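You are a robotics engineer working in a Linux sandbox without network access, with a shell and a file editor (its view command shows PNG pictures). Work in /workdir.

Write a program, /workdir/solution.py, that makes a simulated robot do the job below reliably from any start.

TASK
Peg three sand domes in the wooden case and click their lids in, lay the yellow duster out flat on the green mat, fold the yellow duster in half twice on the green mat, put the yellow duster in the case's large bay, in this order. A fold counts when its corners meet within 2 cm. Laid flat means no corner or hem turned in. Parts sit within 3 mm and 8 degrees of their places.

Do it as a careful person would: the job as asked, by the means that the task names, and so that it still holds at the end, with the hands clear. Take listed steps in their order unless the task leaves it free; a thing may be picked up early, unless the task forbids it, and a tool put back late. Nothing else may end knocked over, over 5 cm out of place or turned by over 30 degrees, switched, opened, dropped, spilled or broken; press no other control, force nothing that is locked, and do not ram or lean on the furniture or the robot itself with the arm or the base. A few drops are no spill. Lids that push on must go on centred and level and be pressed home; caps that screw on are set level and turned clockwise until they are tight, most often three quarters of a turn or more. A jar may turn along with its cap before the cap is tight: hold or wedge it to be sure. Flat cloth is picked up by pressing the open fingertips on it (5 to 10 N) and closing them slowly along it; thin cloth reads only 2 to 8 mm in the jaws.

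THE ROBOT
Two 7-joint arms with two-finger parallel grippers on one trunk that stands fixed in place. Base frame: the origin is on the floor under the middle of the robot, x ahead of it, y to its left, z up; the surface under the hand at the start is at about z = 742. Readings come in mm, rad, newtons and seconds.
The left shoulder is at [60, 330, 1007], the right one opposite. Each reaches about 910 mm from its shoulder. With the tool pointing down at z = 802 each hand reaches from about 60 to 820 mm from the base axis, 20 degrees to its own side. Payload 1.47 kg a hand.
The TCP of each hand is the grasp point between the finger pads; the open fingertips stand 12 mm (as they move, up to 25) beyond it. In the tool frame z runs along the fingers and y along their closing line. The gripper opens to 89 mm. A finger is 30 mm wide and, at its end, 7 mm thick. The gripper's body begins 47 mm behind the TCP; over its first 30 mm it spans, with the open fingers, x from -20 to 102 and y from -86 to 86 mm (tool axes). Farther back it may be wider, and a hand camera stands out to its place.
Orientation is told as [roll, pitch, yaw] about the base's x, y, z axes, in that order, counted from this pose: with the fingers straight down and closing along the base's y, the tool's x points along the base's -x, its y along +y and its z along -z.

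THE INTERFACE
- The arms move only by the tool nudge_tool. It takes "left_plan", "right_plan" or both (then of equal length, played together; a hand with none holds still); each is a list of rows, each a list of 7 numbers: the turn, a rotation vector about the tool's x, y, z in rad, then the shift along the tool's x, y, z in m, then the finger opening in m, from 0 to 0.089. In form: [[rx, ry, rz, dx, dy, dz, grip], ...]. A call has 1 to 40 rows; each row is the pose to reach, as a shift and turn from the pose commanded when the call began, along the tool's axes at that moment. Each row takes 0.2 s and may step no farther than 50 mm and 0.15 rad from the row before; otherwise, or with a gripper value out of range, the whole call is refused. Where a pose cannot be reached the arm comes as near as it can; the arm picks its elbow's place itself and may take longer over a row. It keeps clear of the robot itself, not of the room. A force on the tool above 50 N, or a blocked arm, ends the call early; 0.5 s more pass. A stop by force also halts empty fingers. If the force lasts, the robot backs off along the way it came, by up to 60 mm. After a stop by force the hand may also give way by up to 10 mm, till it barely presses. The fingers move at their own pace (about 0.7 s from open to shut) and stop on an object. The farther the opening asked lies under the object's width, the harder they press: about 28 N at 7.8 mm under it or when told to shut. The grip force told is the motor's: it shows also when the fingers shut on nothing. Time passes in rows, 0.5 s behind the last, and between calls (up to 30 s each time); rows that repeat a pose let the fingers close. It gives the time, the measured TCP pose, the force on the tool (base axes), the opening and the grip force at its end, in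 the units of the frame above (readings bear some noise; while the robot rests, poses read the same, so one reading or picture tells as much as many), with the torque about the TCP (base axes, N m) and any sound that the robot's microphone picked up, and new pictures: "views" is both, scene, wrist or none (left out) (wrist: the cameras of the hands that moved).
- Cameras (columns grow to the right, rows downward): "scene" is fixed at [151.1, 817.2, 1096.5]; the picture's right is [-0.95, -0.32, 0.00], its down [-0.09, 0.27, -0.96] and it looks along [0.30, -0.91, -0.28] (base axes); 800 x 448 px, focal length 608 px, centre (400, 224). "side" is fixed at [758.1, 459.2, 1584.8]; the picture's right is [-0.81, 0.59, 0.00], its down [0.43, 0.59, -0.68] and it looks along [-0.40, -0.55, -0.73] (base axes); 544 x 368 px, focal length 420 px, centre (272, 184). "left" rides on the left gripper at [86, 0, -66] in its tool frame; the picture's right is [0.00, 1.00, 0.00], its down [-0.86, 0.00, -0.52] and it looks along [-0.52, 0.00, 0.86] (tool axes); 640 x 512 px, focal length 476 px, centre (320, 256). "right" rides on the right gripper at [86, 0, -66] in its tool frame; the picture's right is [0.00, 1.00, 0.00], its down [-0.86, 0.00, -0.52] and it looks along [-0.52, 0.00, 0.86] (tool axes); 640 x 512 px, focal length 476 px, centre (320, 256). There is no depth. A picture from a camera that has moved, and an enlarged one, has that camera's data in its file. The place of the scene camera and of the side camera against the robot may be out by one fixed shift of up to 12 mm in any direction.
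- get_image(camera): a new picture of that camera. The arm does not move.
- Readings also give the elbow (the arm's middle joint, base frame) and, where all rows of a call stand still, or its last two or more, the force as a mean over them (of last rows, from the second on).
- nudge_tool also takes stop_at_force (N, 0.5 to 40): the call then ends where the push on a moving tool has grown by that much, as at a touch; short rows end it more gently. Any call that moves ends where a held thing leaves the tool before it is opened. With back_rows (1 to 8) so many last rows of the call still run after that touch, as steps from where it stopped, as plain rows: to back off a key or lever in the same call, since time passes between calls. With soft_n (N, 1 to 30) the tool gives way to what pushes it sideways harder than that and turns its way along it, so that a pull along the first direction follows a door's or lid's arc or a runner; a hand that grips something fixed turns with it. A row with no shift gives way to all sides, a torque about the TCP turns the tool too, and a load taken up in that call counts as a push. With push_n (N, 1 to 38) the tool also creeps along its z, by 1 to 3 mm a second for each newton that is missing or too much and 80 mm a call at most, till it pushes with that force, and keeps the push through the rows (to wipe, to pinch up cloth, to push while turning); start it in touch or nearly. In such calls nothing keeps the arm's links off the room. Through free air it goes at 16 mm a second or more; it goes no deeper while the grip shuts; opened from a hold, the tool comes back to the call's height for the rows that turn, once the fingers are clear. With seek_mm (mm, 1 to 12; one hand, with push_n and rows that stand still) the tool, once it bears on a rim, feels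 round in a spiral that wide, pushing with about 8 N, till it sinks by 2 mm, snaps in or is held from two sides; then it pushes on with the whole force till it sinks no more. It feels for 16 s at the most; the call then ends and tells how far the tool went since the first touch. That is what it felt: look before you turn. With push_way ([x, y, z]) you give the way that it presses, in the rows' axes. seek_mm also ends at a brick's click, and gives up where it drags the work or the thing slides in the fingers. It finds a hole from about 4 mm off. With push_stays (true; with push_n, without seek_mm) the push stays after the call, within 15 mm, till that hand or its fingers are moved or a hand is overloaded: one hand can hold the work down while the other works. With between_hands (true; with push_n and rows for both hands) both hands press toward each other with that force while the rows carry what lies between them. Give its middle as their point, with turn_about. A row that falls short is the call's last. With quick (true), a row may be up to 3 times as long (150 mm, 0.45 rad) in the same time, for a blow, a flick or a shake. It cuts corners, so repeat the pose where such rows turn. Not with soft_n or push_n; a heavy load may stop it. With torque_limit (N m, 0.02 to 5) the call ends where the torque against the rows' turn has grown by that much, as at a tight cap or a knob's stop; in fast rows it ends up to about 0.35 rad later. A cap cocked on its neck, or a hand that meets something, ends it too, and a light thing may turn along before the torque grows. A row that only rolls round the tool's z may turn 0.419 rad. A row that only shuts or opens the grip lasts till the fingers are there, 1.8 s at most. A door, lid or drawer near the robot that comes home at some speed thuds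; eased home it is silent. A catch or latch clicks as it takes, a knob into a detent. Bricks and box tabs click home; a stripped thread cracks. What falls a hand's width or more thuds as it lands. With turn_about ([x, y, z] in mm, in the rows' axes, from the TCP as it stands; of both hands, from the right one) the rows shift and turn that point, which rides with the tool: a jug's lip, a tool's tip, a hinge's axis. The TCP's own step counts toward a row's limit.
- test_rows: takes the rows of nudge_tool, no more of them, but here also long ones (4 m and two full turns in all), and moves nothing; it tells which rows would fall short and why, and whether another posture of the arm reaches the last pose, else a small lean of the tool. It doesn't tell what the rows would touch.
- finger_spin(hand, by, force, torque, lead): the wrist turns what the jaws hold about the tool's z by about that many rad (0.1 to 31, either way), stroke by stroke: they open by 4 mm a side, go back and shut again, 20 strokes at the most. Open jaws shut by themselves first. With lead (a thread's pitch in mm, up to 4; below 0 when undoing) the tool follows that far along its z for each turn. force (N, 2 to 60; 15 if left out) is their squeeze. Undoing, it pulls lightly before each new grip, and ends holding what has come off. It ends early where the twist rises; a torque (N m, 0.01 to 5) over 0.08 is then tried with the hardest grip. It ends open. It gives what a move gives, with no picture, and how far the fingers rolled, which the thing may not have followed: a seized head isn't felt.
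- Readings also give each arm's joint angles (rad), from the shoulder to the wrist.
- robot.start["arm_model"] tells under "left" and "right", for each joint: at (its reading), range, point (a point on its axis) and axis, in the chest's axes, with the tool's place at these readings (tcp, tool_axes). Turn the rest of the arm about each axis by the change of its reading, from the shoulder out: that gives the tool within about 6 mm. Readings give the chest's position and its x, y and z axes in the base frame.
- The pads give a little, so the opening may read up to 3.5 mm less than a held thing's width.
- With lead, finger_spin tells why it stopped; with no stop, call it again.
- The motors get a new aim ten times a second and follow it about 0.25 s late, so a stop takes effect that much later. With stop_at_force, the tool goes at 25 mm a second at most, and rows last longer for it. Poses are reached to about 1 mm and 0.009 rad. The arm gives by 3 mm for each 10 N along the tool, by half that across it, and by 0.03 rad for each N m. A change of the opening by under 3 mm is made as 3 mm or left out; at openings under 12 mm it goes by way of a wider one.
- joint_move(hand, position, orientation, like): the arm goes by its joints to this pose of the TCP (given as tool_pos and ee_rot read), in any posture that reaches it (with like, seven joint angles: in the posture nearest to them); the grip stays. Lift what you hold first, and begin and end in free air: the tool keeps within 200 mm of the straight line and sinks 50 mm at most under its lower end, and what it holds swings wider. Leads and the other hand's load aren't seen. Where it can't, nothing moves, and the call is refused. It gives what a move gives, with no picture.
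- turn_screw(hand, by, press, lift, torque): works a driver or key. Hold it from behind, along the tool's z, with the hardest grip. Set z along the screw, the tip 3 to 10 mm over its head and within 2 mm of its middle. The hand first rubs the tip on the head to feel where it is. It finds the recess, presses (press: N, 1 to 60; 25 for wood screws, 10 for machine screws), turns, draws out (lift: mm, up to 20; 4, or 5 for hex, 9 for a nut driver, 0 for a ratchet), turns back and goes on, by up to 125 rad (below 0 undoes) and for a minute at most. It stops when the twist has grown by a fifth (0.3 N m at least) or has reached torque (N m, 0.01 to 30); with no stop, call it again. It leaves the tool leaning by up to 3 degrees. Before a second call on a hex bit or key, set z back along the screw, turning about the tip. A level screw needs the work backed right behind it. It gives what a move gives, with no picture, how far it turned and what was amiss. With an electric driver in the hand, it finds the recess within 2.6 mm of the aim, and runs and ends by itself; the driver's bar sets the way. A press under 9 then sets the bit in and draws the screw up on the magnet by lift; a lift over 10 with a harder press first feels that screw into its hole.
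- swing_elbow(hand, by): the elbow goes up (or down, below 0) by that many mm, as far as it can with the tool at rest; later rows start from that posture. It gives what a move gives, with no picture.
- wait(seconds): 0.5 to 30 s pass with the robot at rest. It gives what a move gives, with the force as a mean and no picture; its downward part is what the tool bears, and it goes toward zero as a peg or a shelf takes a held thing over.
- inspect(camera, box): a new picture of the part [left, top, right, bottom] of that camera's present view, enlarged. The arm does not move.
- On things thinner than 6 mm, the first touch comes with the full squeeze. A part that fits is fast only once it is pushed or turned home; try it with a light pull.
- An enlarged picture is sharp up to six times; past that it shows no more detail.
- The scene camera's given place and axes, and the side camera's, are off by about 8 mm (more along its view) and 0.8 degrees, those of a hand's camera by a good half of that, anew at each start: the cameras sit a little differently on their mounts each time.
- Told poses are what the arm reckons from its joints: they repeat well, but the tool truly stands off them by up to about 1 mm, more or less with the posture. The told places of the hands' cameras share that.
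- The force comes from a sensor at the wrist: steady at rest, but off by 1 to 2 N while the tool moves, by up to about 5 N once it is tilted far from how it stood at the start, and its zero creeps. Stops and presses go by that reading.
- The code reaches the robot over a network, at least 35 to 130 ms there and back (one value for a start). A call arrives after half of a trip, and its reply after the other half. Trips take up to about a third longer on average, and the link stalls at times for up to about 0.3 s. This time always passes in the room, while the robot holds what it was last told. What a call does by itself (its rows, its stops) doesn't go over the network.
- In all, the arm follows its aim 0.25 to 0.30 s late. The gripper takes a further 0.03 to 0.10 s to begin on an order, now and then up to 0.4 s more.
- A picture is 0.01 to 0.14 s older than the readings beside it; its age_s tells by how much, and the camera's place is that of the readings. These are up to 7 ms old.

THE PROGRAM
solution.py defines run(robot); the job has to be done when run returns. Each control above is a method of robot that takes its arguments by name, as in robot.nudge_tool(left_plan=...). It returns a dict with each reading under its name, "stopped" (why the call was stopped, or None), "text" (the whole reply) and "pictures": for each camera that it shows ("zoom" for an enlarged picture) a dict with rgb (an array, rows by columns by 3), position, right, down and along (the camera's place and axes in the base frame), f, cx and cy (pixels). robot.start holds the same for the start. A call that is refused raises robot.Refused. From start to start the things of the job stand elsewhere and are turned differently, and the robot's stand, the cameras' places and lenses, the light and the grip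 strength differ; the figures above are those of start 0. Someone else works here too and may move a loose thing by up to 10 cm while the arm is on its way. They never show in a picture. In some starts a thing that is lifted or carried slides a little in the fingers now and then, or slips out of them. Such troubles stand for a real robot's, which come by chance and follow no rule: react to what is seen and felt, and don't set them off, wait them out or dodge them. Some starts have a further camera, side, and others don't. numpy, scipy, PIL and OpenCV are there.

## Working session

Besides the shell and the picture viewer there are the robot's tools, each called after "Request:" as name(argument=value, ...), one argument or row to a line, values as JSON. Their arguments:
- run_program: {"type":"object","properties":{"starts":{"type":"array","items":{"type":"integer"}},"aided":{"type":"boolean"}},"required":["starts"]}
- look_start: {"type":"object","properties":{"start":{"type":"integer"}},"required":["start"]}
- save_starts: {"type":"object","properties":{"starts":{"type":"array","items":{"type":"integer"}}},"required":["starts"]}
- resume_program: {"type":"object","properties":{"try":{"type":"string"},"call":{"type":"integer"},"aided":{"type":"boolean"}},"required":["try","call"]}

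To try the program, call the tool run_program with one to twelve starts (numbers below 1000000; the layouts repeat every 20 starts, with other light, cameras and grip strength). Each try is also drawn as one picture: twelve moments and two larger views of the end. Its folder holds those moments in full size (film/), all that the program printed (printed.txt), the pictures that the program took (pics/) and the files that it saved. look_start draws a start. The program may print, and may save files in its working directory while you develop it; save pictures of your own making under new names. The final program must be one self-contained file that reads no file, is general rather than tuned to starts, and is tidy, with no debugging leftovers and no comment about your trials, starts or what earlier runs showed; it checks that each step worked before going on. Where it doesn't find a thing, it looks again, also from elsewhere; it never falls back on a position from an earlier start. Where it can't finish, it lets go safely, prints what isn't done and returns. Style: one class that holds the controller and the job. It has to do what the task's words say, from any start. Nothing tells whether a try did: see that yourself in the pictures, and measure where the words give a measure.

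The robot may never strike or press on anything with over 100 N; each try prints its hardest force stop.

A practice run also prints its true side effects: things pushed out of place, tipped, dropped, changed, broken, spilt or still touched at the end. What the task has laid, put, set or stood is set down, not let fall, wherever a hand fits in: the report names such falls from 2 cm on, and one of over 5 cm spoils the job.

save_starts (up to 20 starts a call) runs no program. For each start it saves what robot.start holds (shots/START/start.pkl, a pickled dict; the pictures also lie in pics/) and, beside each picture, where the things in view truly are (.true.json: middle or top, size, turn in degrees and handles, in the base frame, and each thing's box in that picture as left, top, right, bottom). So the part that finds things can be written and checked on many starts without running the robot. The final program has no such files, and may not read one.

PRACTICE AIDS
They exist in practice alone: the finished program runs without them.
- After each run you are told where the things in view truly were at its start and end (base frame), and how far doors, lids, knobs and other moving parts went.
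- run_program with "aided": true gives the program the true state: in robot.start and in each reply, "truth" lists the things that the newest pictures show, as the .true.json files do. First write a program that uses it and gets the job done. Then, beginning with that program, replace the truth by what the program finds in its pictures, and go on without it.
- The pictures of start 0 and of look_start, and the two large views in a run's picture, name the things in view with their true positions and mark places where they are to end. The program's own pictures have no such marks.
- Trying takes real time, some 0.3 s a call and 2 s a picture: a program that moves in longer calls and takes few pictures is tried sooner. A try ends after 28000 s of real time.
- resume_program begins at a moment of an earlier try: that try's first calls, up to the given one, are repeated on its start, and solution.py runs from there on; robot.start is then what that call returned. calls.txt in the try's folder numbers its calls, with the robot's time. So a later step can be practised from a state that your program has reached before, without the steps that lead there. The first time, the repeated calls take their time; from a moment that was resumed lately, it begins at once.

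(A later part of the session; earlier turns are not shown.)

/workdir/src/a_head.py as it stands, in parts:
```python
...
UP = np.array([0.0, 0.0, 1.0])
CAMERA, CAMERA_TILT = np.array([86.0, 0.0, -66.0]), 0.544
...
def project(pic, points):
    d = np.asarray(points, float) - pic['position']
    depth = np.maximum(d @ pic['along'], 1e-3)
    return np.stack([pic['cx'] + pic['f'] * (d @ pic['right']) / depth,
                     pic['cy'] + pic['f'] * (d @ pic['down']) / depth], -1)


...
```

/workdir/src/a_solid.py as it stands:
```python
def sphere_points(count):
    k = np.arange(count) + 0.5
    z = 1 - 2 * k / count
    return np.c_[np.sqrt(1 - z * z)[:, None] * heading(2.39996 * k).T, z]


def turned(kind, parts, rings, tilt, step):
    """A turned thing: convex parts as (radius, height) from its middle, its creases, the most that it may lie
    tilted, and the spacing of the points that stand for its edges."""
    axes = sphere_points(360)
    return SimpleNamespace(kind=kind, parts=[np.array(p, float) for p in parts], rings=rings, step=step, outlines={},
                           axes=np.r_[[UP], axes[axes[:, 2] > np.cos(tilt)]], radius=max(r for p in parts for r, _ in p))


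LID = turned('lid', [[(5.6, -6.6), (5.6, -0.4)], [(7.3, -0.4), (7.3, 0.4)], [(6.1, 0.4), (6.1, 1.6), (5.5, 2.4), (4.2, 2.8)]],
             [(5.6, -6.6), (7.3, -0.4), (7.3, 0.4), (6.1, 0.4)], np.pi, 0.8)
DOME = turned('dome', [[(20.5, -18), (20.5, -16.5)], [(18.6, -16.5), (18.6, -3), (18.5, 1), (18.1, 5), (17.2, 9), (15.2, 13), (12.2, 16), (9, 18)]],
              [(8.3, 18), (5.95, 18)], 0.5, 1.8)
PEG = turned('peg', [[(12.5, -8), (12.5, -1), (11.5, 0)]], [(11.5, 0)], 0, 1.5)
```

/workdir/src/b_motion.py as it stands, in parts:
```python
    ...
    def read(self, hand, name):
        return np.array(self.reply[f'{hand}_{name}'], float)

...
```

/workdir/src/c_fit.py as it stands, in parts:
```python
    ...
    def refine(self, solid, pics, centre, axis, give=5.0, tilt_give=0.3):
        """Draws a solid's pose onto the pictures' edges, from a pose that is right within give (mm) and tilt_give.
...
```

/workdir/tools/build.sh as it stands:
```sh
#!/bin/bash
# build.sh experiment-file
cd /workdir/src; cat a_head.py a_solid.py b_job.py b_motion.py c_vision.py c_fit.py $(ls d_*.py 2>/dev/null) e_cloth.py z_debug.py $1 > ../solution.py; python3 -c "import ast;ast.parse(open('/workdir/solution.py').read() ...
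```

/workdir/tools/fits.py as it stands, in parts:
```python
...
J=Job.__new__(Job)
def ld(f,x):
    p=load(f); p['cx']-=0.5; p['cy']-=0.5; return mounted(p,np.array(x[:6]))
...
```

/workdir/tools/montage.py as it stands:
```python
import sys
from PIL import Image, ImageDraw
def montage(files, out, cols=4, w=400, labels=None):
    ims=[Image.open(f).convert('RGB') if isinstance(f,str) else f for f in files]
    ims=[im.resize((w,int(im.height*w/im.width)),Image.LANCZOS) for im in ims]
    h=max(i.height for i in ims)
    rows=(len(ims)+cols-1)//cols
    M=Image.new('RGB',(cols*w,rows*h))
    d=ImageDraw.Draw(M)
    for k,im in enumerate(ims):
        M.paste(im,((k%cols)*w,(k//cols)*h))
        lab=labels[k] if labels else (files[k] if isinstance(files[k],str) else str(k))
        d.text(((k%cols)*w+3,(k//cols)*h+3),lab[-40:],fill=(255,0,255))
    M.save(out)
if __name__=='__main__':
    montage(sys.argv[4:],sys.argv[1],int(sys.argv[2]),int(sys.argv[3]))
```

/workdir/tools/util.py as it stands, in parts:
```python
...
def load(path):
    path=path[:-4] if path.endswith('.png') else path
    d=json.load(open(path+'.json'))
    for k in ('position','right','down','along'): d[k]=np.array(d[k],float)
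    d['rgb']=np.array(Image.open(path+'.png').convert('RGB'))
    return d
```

```bash
cd /workdir; python3 - <<'EOF'
s=open('src/a_solid.py').read()
s=s[:s.index("LID = ")]+'''LID = turned('lid', [[(5.6, -6.75), (5.6, -0.25)], [(7.3, -0.25), (7.3, 0.3)], [(6.1, 0.3), (6.1, 1.6), (5.7, 2.4), (4.2, 3.1)]],
             [(5.6, -6.75), (7.3, -0.25), (7.3, 0.3), (6.1, 0.3)], np.pi, 0.8)
DOME = turned('dome', [[(22.6, -18), (22.4, -17), (20.5, -13.5)],
                       [(20.5, -13.5), (20.5, -3), (20.3, 1), (19.6, 5), (18.3, 9), (15.8, 13), (12.2, 16), (9, 18)]],
              [(8.3, 18), (6.35, 18)], 0.5, 1.8)
PEG = turned('peg', [[(12.5, -8), (12.5, -1), (11.5, 0)]], [(11.5, 0)], 0, 1.5)


'''
open('src/a_solid.py','w').write(s)
EOF
tools/build.sh x_survey.py; cd tools;  python3 fits.py dome all; cp ../tmp/a.png ../tmp/b.png; python3 fits.py lid all
```

```text
0 0 [-1.9  0.5 -0.7] tilt 0 0.1 match 0.72 189 0.4
0 1 [-1.6  0.  -0.4] tilt 0 0.4 match 0.73 189 0.2
0 2 [-1.3 -0.3 -0.2] tilt 0 0.5 match 0.73 198 0.2
11 0 [-0.7  0.6 -0.6] tilt 14 14.3 match 0.72 189 0.2
11 1 [-0.4  0.8 -0.2] tilt 0 0.5 match 0.66 187 0.2
11 2 [-0.3  0.8 -0.3] tilt 0 0.3 match 0.66 180 0.1
13 0 [-1.1  0.6  0. ] tilt 0 0.4 match 0.73 192 0.1
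13 1 [-1.   0.8 -0.3] tilt 0 0.3 match 0.74 193 0.1
13 2 [-1.1  0.2 -0. ] tilt 0 0.2 match 0.73 193 0.1
16 0 [1.3 1.5 0.4] tilt 16 16.0 match 0.68 175 0.1
16 1 [0.6 0.7 0. ] tilt 17 16.7 match 0.68 175 0.1
16 2 [0.9 1.1 0.6] tilt 17 17.1 match 0.52 128 0.1
17 0 [-0.6 -0.5  0.3] tilt 0 0.4 match 0.75 197 0.1
17 1 [-0.5 -0.3 -0. ] tilt 0 0.5 match 0.73 191 0.1
17 2 [-0.5 -0.3  0.3] tilt 0 0.4 match 0.75 195 0.1
19 0 [-0.9 -0.2  0.5] tilt 0 0.4 match 0.75 197 0.1
19 1 [-0.5  0.6  0.8] tilt 0 0.7 match 0.72 182 0.1
19 2 [-0.1 -0.7 -0.3] tilt 19 18.6 match 0.71 182 0.1
2 0 [-0.2  0.3  0.3] tilt 16 15.5 match 0.70 173 0.1
2 1 [-1.1  0.6 -0.1] tilt 0 0.3 match 0.74 196 0.1
2 2 [-1.3  0.4 -0.7] tilt 19 18.4 match 0.76 200 0.1
6 0 [ 0.2  0.6 -0.3] tilt 16 15.9 match 0.70 188 0.1
6 1 [ 0.8  0.6 -0.6] tilt 15 14.8 match 0.73 192 0.1
6 2 [0.2 0.5 0.2] tilt 0 0.6 match 0.66 183 0.1
9 0 [-0.1 -0.3  0.3] tilt 17 16.6 match 0.72 186 0.1
9 1 [-0.3 -0.2 -0.4] tilt 16 16.4 match 0.74 193 0.1
9 2 [-0.3  0.1  0. ] tilt 0 0.5 match 0.73 196 0.1
0 3 [-1.3  0.7  0.4] tilt 0 0.3 match 0.70 152 0.9
0 4 [-0.7  0.1  0.7] tilt 0 0.4 match 0.66 149 0.4
0 5 [-0.8 -0.2  0.5] tilt 0 0.4 match 0.70 175 0.4
11 3 [-0.5  1.1  0.4] tilt 0 0.2 match 0.60 148 0.4
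11 4 [0.1 0.9 1. ] tilt 0 0.6 match 0.72 181 0.4
11 5 [-0.5  0.6 -0.2] tilt 74 73.9 match 0.65 135 0.4
13 3 [-0.3 -0.5  0.9] tilt 9 8.7 match 0.78 205 0.4
13 4 [-0.3  0.1 -0.3] tilt 129 128.8 match 0.35 96 0.4
13 5 [-0.3 -0.2  1.3] tilt 0 0.2 match 0.75 195 0.4
16 3 [1.3 1.  0.7] tilt 0 0.4 match 0.77 180 0.4
16 4 [ 1.7  0.4 -0.7] tilt 148 146.9 match 0.74 173 0.4
16 5 [0.8 1.1 0.8] tilt 0 0.3 match 0.68 174 0.4
17 3 [-0.2 -0.6  0.9] tilt 0 0.2 match 0.80 187 0.5
17 4 [-0.4 -0.8  0.3] tilt 74 73.7 match 0.72 161 0.4
17 5 [-0.4 -0.  -0.9] tilt 148 147.2 match 0.69 157 0.4
19 3 [-0.1  0.2  1. ] tilt 0 0.5 match 0.69 161 0.5
19 4 [-0.5  0.7  0.8] tilt 0 0.3 match 0.74 167 0.4
19 5 [-0.6  0.1  1. ] tilt 74 74.1 match 0.39 85 0.4
2 3 [0.1 0.1 0. ] tilt 129 128.6 match 0.68 159 0.6
2 4 [-0.4  0.5  0.6] tilt 0 0.2 match 0.79 183 0.4
2 5 [-0.7  0.7  0.5] tilt 0 0.1 match 0.71 168 0.4
6 3 [0.9 0.7 0.4] tilt 0 0.2 match 0.72 167 0.4
6 4 [0.4 0.3 0.3] tilt 0 0.3 match 0.64 152 0.4
6 5 [1.1 0.4 0.9] tilt 0 0.1 match 0.65 163 0.4
9 3 [-0.   0.5  0.6] tilt 0 0.1 match 0.74 171 0.4
9 4 [-0.4 -0.1  0.1] tilt 0 0.3 match 0.69 161 0.4
9 5 [-0.4  0.2  0.2] tilt 0 0.1 match 0.68 143 0.4
```

```bash
cd /workdir/tools; python3 - <<'EOF'
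from fits import *
ims=[]
d='/workdir/runs/017_start17'; x=json.load(open(d+'/cal.json'))['all']
for f in (glob.glob(d+'/*lid3hover_left.png')[0],glob.glob(d+'/*dome1hover_left.png')[0]):
    raw=load(f); p=ld(f,x)
    c,s=np.cos(CAMERA_TILT),np.sin(CAMERA_TILT)
    R=np.stack([-c*raw['down']-s*raw['along'],raw['right'],-s*raw['down']+c*raw['along']],1); tcp=raw['position']-R@CAMERA
    S=8; z,y=np.mgrid[-30*S:35*S,-60*S:60*S]/S
    P=tcp+np.stack([np.full_like(y,15),y,z],-1)@R.T
    im=cv2.remap((255*(p['rgb']/255)**0.5).astype(np.uint8),project(p,P).astype(np.float32),None,cv2.INTER_CUBIC)
    im[::5*S]//=2; im[:,::5*S]//=2; im[30*S]=255; im[:,60*S]=255; ims.append(Image.fromarray(im))
montage(ims,'../tmp/a.png',2,960,['22','54'])
for d in sorted(glob.glob('/workdir/runs/017_*'))[:4]:
    x=json.load(open(d+'/cal.json'))['all']; j=json.load(open(glob.glob(d+'/*pegs_zoom.json')[0])); c=np.array([t for t in j['truth'] if t['name']=='wooden case'][0]['centre'])
    pics=[ld(glob.glob(d+'/*pegs_zoom.png')[0],x),ld(glob.glob(d+'/*_B_left.png')[0],x)]
    for y in(-69,0,69):
        f=J.refine(PEG,pics,np.array([c[0]-112,c[1]+y,756.]),UP,3,0.001); print((f.centre-[c[0],c[1],0]).round(1),round(f.match,2),end=' ')
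    print()
EOF
```

```text
[-112.7  -68.6  753.8] 0.26 [-1.125e+02  3.000e-01  7.561e+02] 0.07 [-112.7   68.8  755.6] 0.46 
[-111.9  -67.7  755. ] 0.09 [-112.     1.2  756. ] 0.23 [-111.8   69.7  755.3] 0.42 
[-112.9  -68.7  755.1] 0.05 [-1.130e+02 -1.000e-01  7.565e+02] 0.34 [-112.6   68.3  756.3] 0.43 
[-111.5  -68.1  754.5] 0.18 [-111.4    1.1  755.1] 0.49 [-111.3   69.4  754.9] 0.44 
```

View /workdir/tmp/a.png

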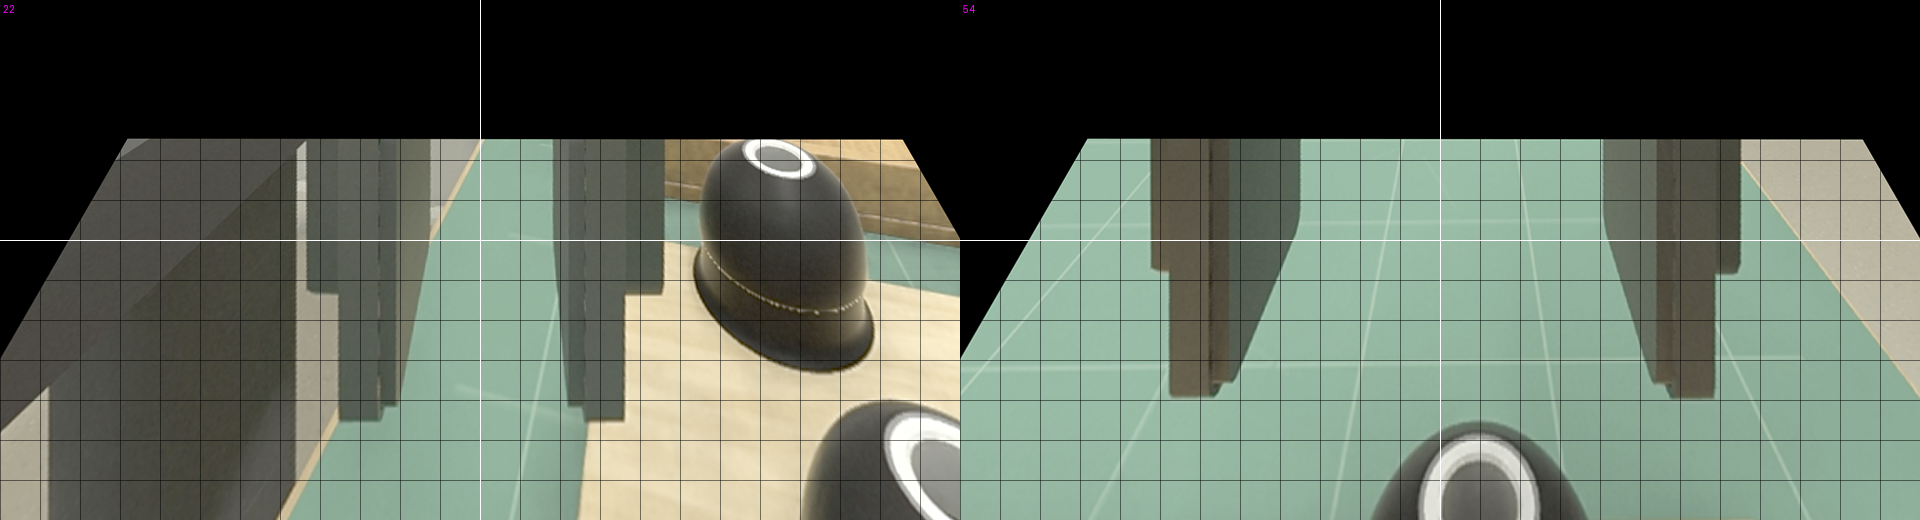

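```bash
cd /workdir/tools; python3 - <<'EOF'
from fits import *
ims=[]
d='/workdir/runs/017_start13'; x=json.load(open(d+'/cal.json'))['all']
for f,yy in ((glob.glob(d+'/*_B_left.png')[0],44.4),(glob.glob(d+'/*dome1hover_left.png')[0],27)):
    raw=load(f); p=ld(f,x)
    c,s=np.cos(CAMERA_TILT),np.sin(CAMERA_TILT)
    R=np.stack([-c*raw['down']-s*raw['along'],raw['right'],-s*raw['down']+c*raw['along']],1); tcp=raw['position']-R@CAMERA
    S=10; z,y=np.mgrid[-30*S:35*S,-35*S:35*S]/S
    for sg in(1,-1):
        P=tcp+np.stack([y,np.full_like(y,sg*yy),z],-1)@R.T
        im=cv2.remap((255*(p['rgb']/255)**0.4).astype(np.uint8),project(p,P).astype(np.float32),None,cv2.INTER_CUBIC)
        im[::5*S]//=2; im[:,::5*S]//=2; im[30*S]=255; im[:,35*S]=255; ims.append(Image.fromarray(im))
montage(ims,'../tmp/a.png',4,480,['89','89','54','54'])
EOF
```

```text
(no output)
```

View /workdir/tmp/a.png

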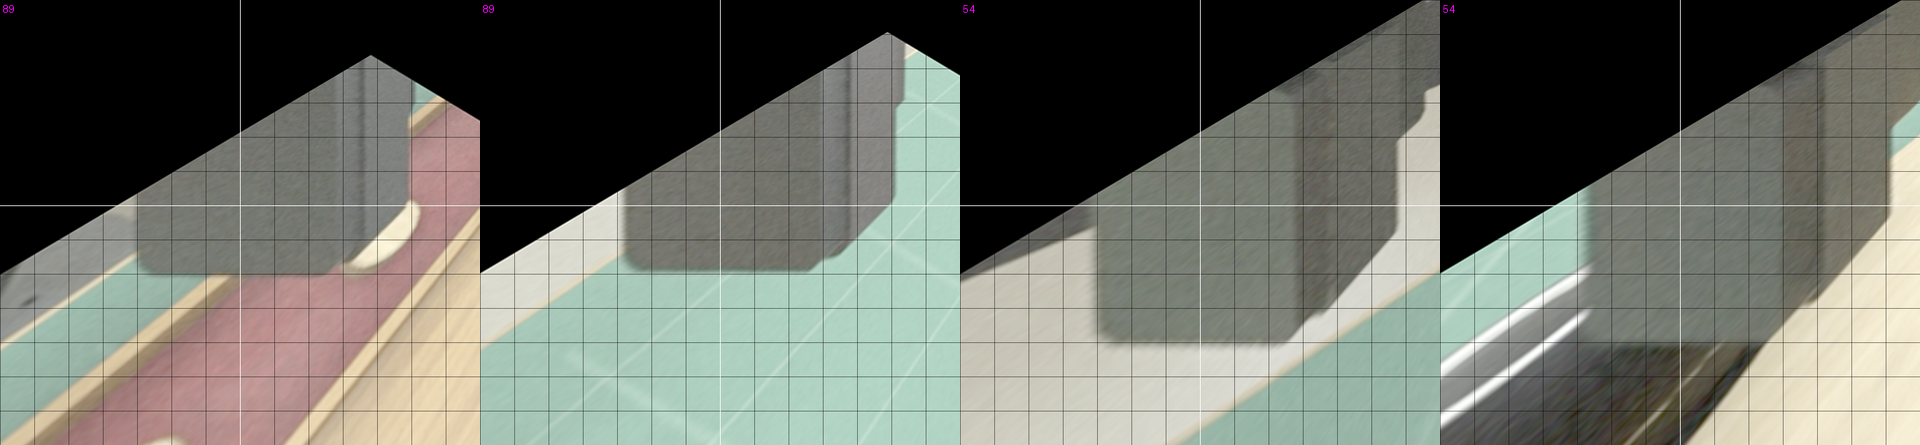

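```bash
cd /workdir; grep -l "lid" runs/00[345]*/printed.txt; f=$(grep -l "press" runs/00[34]*/printed.txt | head -1); echo $f; cut -c1-170 $f | head -60; cd tools; cat > dims2.py <<'EOF'
from fits import *
D=[]
for d in sorted(glob.glob('/workdir/runs/017_*')):
    x=json.load(open(d+'/cal.json'))['all']; j=json.load(open(glob.glob(d+'/*pegs_zoom.json')[0])); c=np.array([t for t in j['truth'] if t['name']=='wooden case'][0]['centre'])
    D.append((c,[ld(glob.glob(d+'/*pegs_zoom.png')[0],x),ld(glob.glob(d+'/*_B_left.png')[0],x)]))
for r in (11.5,12,12.5,13,13.5):
  for ch in (0.6,1.0):
    s=turned('peg',[[(r,-7),(r,-ch),(r-ch,0)]],[(r-ch,0)],0,1.5)
    F=[(J.refine(s,p[:1],np.array([c[0]-112,c[1]+68.5,755.]),UP,(3,3,0.05),0.001),J.refine(s,p,np.array([c[0]-112,c[1]+68.5,755.]),UP,3,0.001)) for c,p in D]
    print(r,ch,np.mean([f[0].match for f in F]).round(2),np.mean([f[1].match for f in F]).round(2),np.median([f[1].centre[2] for f in F]).round(1))
EOF
python3 dims2.py
```

```text
runs/005_start0/printed.txt
runs/005_start10/printed.txt
runs/005_start14/printed.txt
runs/004_start0/printed.txt
   [call real 5.9 sim 2.5]
 t 2.5 right [467.0, -279.9, 949.9] [-3.02  0.    0.  ] F [-0.3, 0.2, 0.2] w 35.6 ff 0.0 j [ 0.7 -0.2 -0.6  2.3 -0.1  1.   0.1] ["left joints allow a turn about the tool'
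 t 2.5 left [355.4, 66.4, 1090.5] [ 2.41  0.41 -0.36] F [0.2, 0.4, -0.3] w 88.8 ff 0.0 j [-0.  -0.8  0.5  2.5  0.6  1.  -0.5] ["left joints allow a turn about the tool's 
   [call real 1.5 sim 0.7]
   [call real 8.1 sim 1.4]
   [call real 11.4 sim 1.4]
press t 6.0 right [467.7, -279.7, 774.1] [-3.14  0.   -0.  ] F [0.4, 0.2, 4.4] w 30.0 ff 0.4 j [ 0.7  0.2 -0.6  2.5  0.2  0.5 -0.1] ["right joints allow a turn about the 
   [call real 55.3 sim 8.0]
pinch t 14.0 right [468.3, -279.4, 772.9] [-3.14  0.01 -0.  ] F [0.0, 0.9, 5.2] w 4.8 ff 6.0 j [ 0.7  0.2 -0.6  2.5  0.2  0.5 -0.1] ["right joints allow a turn about the 
   [call real 7.2 sim 1.7]
short right 2.1 0.005 ["right joints allow a turn about the tool's z of: [3.665, -3.142]"]
lifted t 15.7 right [467.6, -279.9, 796.0] [-3.15  0.   -0.  ] F [-0.3, -0.1, 0.1] w 2.0 ff 28.2 j [ 0.7  0.1 -0.6  2.5  0.1  0.6  0. ] ["right joints allow a turn about 
   [call real 14.3 sim 3.5]
up t 19.2 right [384.8, -151.1, 1230.7] [-3.14  0.    0.  ] F [-0.1, -0.1, -0.2] w 2.0 ff 27.9 j [ 0.8 -0.2 -0.3  1.5 -0.1  1.9  0.6] ["right joints allow a turn about th
   [pic real 1.6]
  corners [[374.0, -180.0, 878.0], [329.0, -118.0, 1066.0], [322.0, -130.0, 1128.0], [416.0, -168.0, 880.0]] 0.11 1223.0
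H 327.0
   [call real 17.2 sim 5.0]
laid t 24.2 right [384.7, -431.2, 811.8] [-3.14  0.    0.  ] F [0.0, 0.3, 0.2] w 2.0 ff 27.4 j [ 0.6 -0.2 -1.   2.7 -0.3  0.6 -0.1] ["right joints allow a turn about the 
   [call real 4.2 sim 1.4]
   [pic real 1.5]
  corners [[393.0, -151.0, 743.0], [278.0, -342.0, 743.0], [301.0, -380.0, 743.0], [435.0, -141.0, 743.0]] 0.4 805.0
   [call real 10.5 sim 3.3]
   [call real 6.4 sim 1.7]
   [call real 4.9 sim 1.4]
press t 32.0 left [432.1, -167.0, 768.2] [ 1.4  0.  -0. ] F [0.1, 1.6, 7.2] w 36.8 ff 0.8 j [ 0.3  0.9  0.8  1.5 -0.8  1.  -0.4] ["left joints allow a turn about the tool
   [call real 31.0 sim 8.2]
pinch t 40.2 left [432.1, -168.4, 769.6] [ 1.4   0.   -0.01] F [0.0, -1.3, 7.3] w 4.0 ff 4.5 j [ 0.3  0.9  0.8  1.5 -0.8  1.  -0.4] ["left joints allow a turn about the t
   [call real 6.5 sim 1.2]
short left 6.8 0.009 ["left joints allow a turn about the tool's z of: [2.793, -4.363]"]
lifted t 41.4 left [430.0, -165.7, 788.7] [ 1.4 -0.  -0. ] F [0.1, -0.3, -0.1] w 3.6 ff 4.2 j [ 0.3  0.9  0.8  1.5 -0.7  1.  -0.4] ["left joints allow a turn about the to
   [pic real 1.0]
   [call real 11.2 sim 2.4]
both up t 43.8 left [384.0, -121.4, 1119.7] [1.4 0.  0. ] F [-0.6, -0.3, -0.7] w 3.6 ff 4.2 j [ 0.3  0.5  1.1  1.2 -0.4  1.7 -0.5] ["left joints allow a turn about the to
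 t 43.8 right [385.7, -349.7, 1119.6] [-3.14  0.    0.  ] F [0.2, 0.2, -0.1] w 2.0 ff 27.7 j [ 0.6 -0.6 -0.5  2.1 -0.2  1.6  0.2] ["left joints allow a turn about the too
   [call real 9.3 sim 2.3]
stretched t 46.1 left [384.6, -87.2, 1120.8] [1.4 0.  0. ] F [0.1, -1.8, 0.0] w 3.6 ff 4.5 j [ 0.1  0.4  1.1  1.3 -0.3  1.6 -0.6] ["left joints allow a turn about the too
 t 46.1 right [386.0, -383.8, 1120.3] [-3.14 -0.01  0.01] F [-0.2, 1.7, 0.2] w 2.0 ff 28.0 j [ 0.6 -0.6 -0.5  2.  -0.3  1.6  0.1] ["left joints allow a turn about the too
span 288.603725532907
   [pic real 1.5]
  corners [[382.0, -148.0, 862.0], [313.0, -311.0, 972.0], [373.0, -356.0, 991.0], [388.0, -70.0, 1101.0]] 0.15 1112.0
H 233.0
   [call real 17.9 sim 4.5]
short right 2.6 0.004 ["left joints allow a turn about the tool's z of: [2.618, -4.363]", "right joints allow a turn about the tool's z of: [4.014, -2.793]"]
laid2 t 50.6 left [517.9, -110.4, 774.1] [1.4 0.  0. ] F [-0.2, -1.5, 1.2] w 4.0 ff 4.7 j [ 0.3  0.9  0.7  1.4 -0.7  1.  -0.6] ["left joints allow a turn about the tool's
 t 50.6 right [518.5, -400.9, 775.2] [-3.14 -0.01  0.  ] F [-0.7, 0.7, 2.4] w 2.0 ff 27.8 j [ 0.6  0.4 -0.8  2.2  0.5  0.7 -0.5] ["left joints allow a turn about the tool
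   [call real 3.5 sim 1.2]
   [call real 5.0 sim 2.4]
   [pic real 0.9]
  corners [[281.0, -146.0, 749.0], [350.0, -449.0, 743.0], [412.0, -365.0, 743.0], [529.0, -105.0, 754.0]] 0.68 761.0
real 239.09776091575623
11.5 0.6 0.45 0.47 757.3
11.5 1.0 0.4 0.38 758.1
12 0.6 0.58 0.56 755.9
12 1.0 0.55 0.47 756.1
12.5 0.6 0.54 0.54 754.7
12.5 1.0 0.43 0.42 755.5
13 0.6 0.39 0.36 753.2
13 1.0 0.47 0.43 754.6
13.5 0.6 0.31 0.31 752.4
13.5 1.0 0.31 0.3 753.0
```

```bash
cd /workdir && ls src tools runs && cat tools/build.sh && wc -l src/* && cat src/a_head.py src/a_solid.py src/b_job.py
```

```text
runs:
002_start17
002_start2
003_start0
004_start0
004_start11
004_start16
004_start6
005_start0
005_start10
005_start14
005_start6
006_start0
006_start1
006_start11
006_start14
006_start16
006_start17
006_start3
006_start6
007_start0
007_start1
007_start10
007_start11
007_start14
007_start16
007_start17
007_start19
007_start3
007_start5
007_start6
007_start7
008_start5
009_start0
009_start1
009_start10
009_start14
009_start16
009_start17
009_start3
009_start5
009_start7
010_start17
011_start10
012_start10
013_start10
014_start10
015_start10
016_start0
016_start1
016_start11
016_start12
016_start13
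016_start16
016_start17
016_start19
016_start2
016_start3
016_start4
016_start9
017_start0
017_start11
017_start13
017_start16
017_start17
017_start19
017_start2
017_start6
017_start9

src:
a_head.py
a_solid.py
b_job.py
b_motion.py
c_fit.py
c_vision.py
e_cloth.py
x_cloth.py
x_fold.py
x_pinch.py
x_survey.py
z_debug.py

tools:
build.sh
cal.py
dims.py
dims2.py
fits.py
grid.py
kin.py
mock.py
mock2.py
montage.py
pinches.py
pr.sh
prof.py
seq.py
util.py
#!/bin/bash
# build.sh experiment-file
cd /workdir/src; cat a_head.py a_solid.py b_job.py b_motion.py c_vision.py c_fit.py $(ls d_*.py 2>/dev/null) e_cloth.py z_debug.py $1 > ../solution.py; python3 -c "import ast;ast.parse(open('/workdir/solution.py').read())"
  106 src/a_head.py
   22 src/a_solid.py
    3 src/b_job.py
  216 src/b_motion.py
  109 src/c_fit.py
  101 src/c_vision.py
  444 src/e_cloth.py
   22 src/x_cloth.py
   26 src/x_fold.py
   47 src/x_pinch.py
   42 src/x_survey.py
   48 src/z_debug.py
 1186 total
"""Pegs three domes in the case, clicks their lids in, then flattens, folds and stows the duster.

Lengths are in mm and angles in rad, in the base frame. A hand's attitude is (yaw, lean x, lean y):
the fingers point from straight down towards (lean x, lean y) by that vector's length.
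"""
import itertools
import json, time  #dbg
from types import SimpleNamespace

import cv2
import numpy as np
from PIL import Image  #dbg
from scipy.optimize import least_squares
from scipy.spatial.transform import Rotation

HANDS = ('left', 'right')
TABLE = 742.0
DOWN = np.diag([-1.0, 1.0, -1.0])
UP = np.array([0.0, 0.0, 1.0])
CAMERA, CAMERA_TILT = np.array([86.0, 0.0, -66.0]), 0.544
FINGERTIP = np.array([0.0, 0.0, 25.0])
UPPER_ARM, FOREARM = 297.7, 351.2
# Balls that enclose a hand (tool axes), and the radii of those along its arm from the wrist back.
HAND_BALLS = np.array([[0, 0, 5, 22], [0, 0, -60, 48], [80, 0, -70, 34], [0, 0, -125, 48], [0, 0, -190, 50],
                       [0, 0, -247, 62]], float)
RADII = np.r_[HAND_BALLS[:, 3], 75, 60, 65, 90, 65]
HAND_EDGES = np.array([[102, 28, -47], [102, -28, -47], [104, 0, -80], [-20, 62, -47], [-20, -62, -47],
                       [20, 62, -47], [20, -62, -47], [-45, 0, -95]], float)
LEANS = np.array([v for v in itertools.product(np.arange(-20, 21) * 0.05, repeat=2) if np.hypot(*v) < 1.03])

CASE_HALF = np.array([152.0, 115.0])
BAY_OFFSET, BAY_HALF, CASE_FLOOR, CASE_TOP = 37.0, 109.0, 748.0, 766.0


class Trouble(Exception):
    """A step did not go as planned."""


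def unit(v):
    v = np.asarray(v, float)
    return v / np.maximum(np.linalg.norm(v, axis=-1, keepdims=True), 1e-9)


def norm(v):
    return np.linalg.norm(v, axis=-1)


def wrap(angle, period=2 * np.pi):
    return (angle + period / 2) % period - period / 2


def heading(angle):
    return np.array([np.cos(angle), np.sin(angle)])


def bearing(v):
    return np.arctan2(v[..., 1], v[..., 0])


def perp(v):
    return np.array([-v[1], v[0]])


def cross(a, b):
    return a[..., 0] * b[..., 1] - a[..., 1] * b[..., 0]


def at(xy, z):
    return np.array([xy[0], xy[1], z], float)


def axes_of(attitude):
    """The tool's axes (columns) for one attitude or an array of them."""
    o = np.asarray(attitude, float)
    zero = np.zeros_like(o[..., 0])
    lean = Rotation.from_rotvec(np.stack([o[..., 2], -o[..., 1], zero], -1))
    return (lean * Rotation.from_rotvec(np.stack([zero, zero, o[..., 0]], -1))).as_matrix() @ DOWN


def attitude_of(axes, yaw_near):
    lean = unit(axes[:2, 2]) * np.arccos(np.clip(-axes[2, 2], -1, 1))
    upright = Rotation.from_rotvec([-lean[1], lean[0], 0]).as_matrix() @ axes
    return np.array([yaw_near + wrap(bearing(-upright[:2, 0]) - yaw_near), *lean])


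def angle_between(axes_a, axes_b):
    return Rotation.from_matrix(axes_a.T @ axes_b).magnitude()


def project(pic, points):
    d = np.asarray(points, float) - pic['position']
    depth = np.maximum(d @ pic['along'], 1e-3)
    return np.stack([pic['cx'] + pic['f'] * (d @ pic['right']) / depth,
                     pic['cy'] + pic['f'] * (d @ pic['down']) / depth], -1)


def rays(pic, pixels):
    uv = np.asarray(pixels, float)
    return pic['along'] + ((uv[..., :1] - pic['cx']) * pic['right'] + (uv[..., 1:] - pic['cy']) * pic['down']) / pic['f']


def on_plane(pic, pixels, z):
    d = rays(pic, pixels)
    return pic['position'] + d * (z - pic['position'][2]) / d[..., 2:]


def sphere_points(count):
    k = np.arange(count) + 0.5
    z = 1 - 2 * k / count
    return np.c_[np.sqrt(1 - z * z)[:, None] * heading(2.39996 * k).T, z]


def turned(kind, parts, rings, tilt, step):
    """A turned thing: convex parts as (radius, height) from its middle, its creases, the most that it may lie
    tilted, and the spacing of the points that stand for its edges."""
    axes = sphere_points(360)
    return SimpleNamespace(kind=kind, parts=[np.array(p, float) for p in parts], rings=rings, step=step, outlines={},
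                           axes=np.r_[[UP], axes[axes[:, 2] > np.cos(tilt)]], radius=max(r for p in parts for r, _ in p))


LID = turned('lid', [[(5.6, -6.75), (5.6, -0.25)], [(7.3, -0.25), (7.3, 0.3)], [(6.1, 0.3), (6.1, 1.6), (5.7, 2.4), (4.2, 3.1)]],
             [(5.6, -6.75), (7.3, -0.25), (7.3, 0.3), (6.1, 0.3)], np.pi, 0.8)
DOME = turned('dome', [[(22.6, -18), (22.4, -17), (20.5, -13.5)],
                       [(20.5, -13.5), (20.5, -3), (20.3, 1), (19.6, 5), (18.3, 9), (15.8, 13), (12.2, 16), (9, 18)]],
              [(8.3, 18), (6.35, 18)], 0.5, 1.8)
PEG = turned('peg', [[(12.5, -8), (12.5, -1), (11.5, 0)]], [(11.5, 0)], 0, 1.5)


class Job:
    """The controller of both arms and the job that it does."""
```

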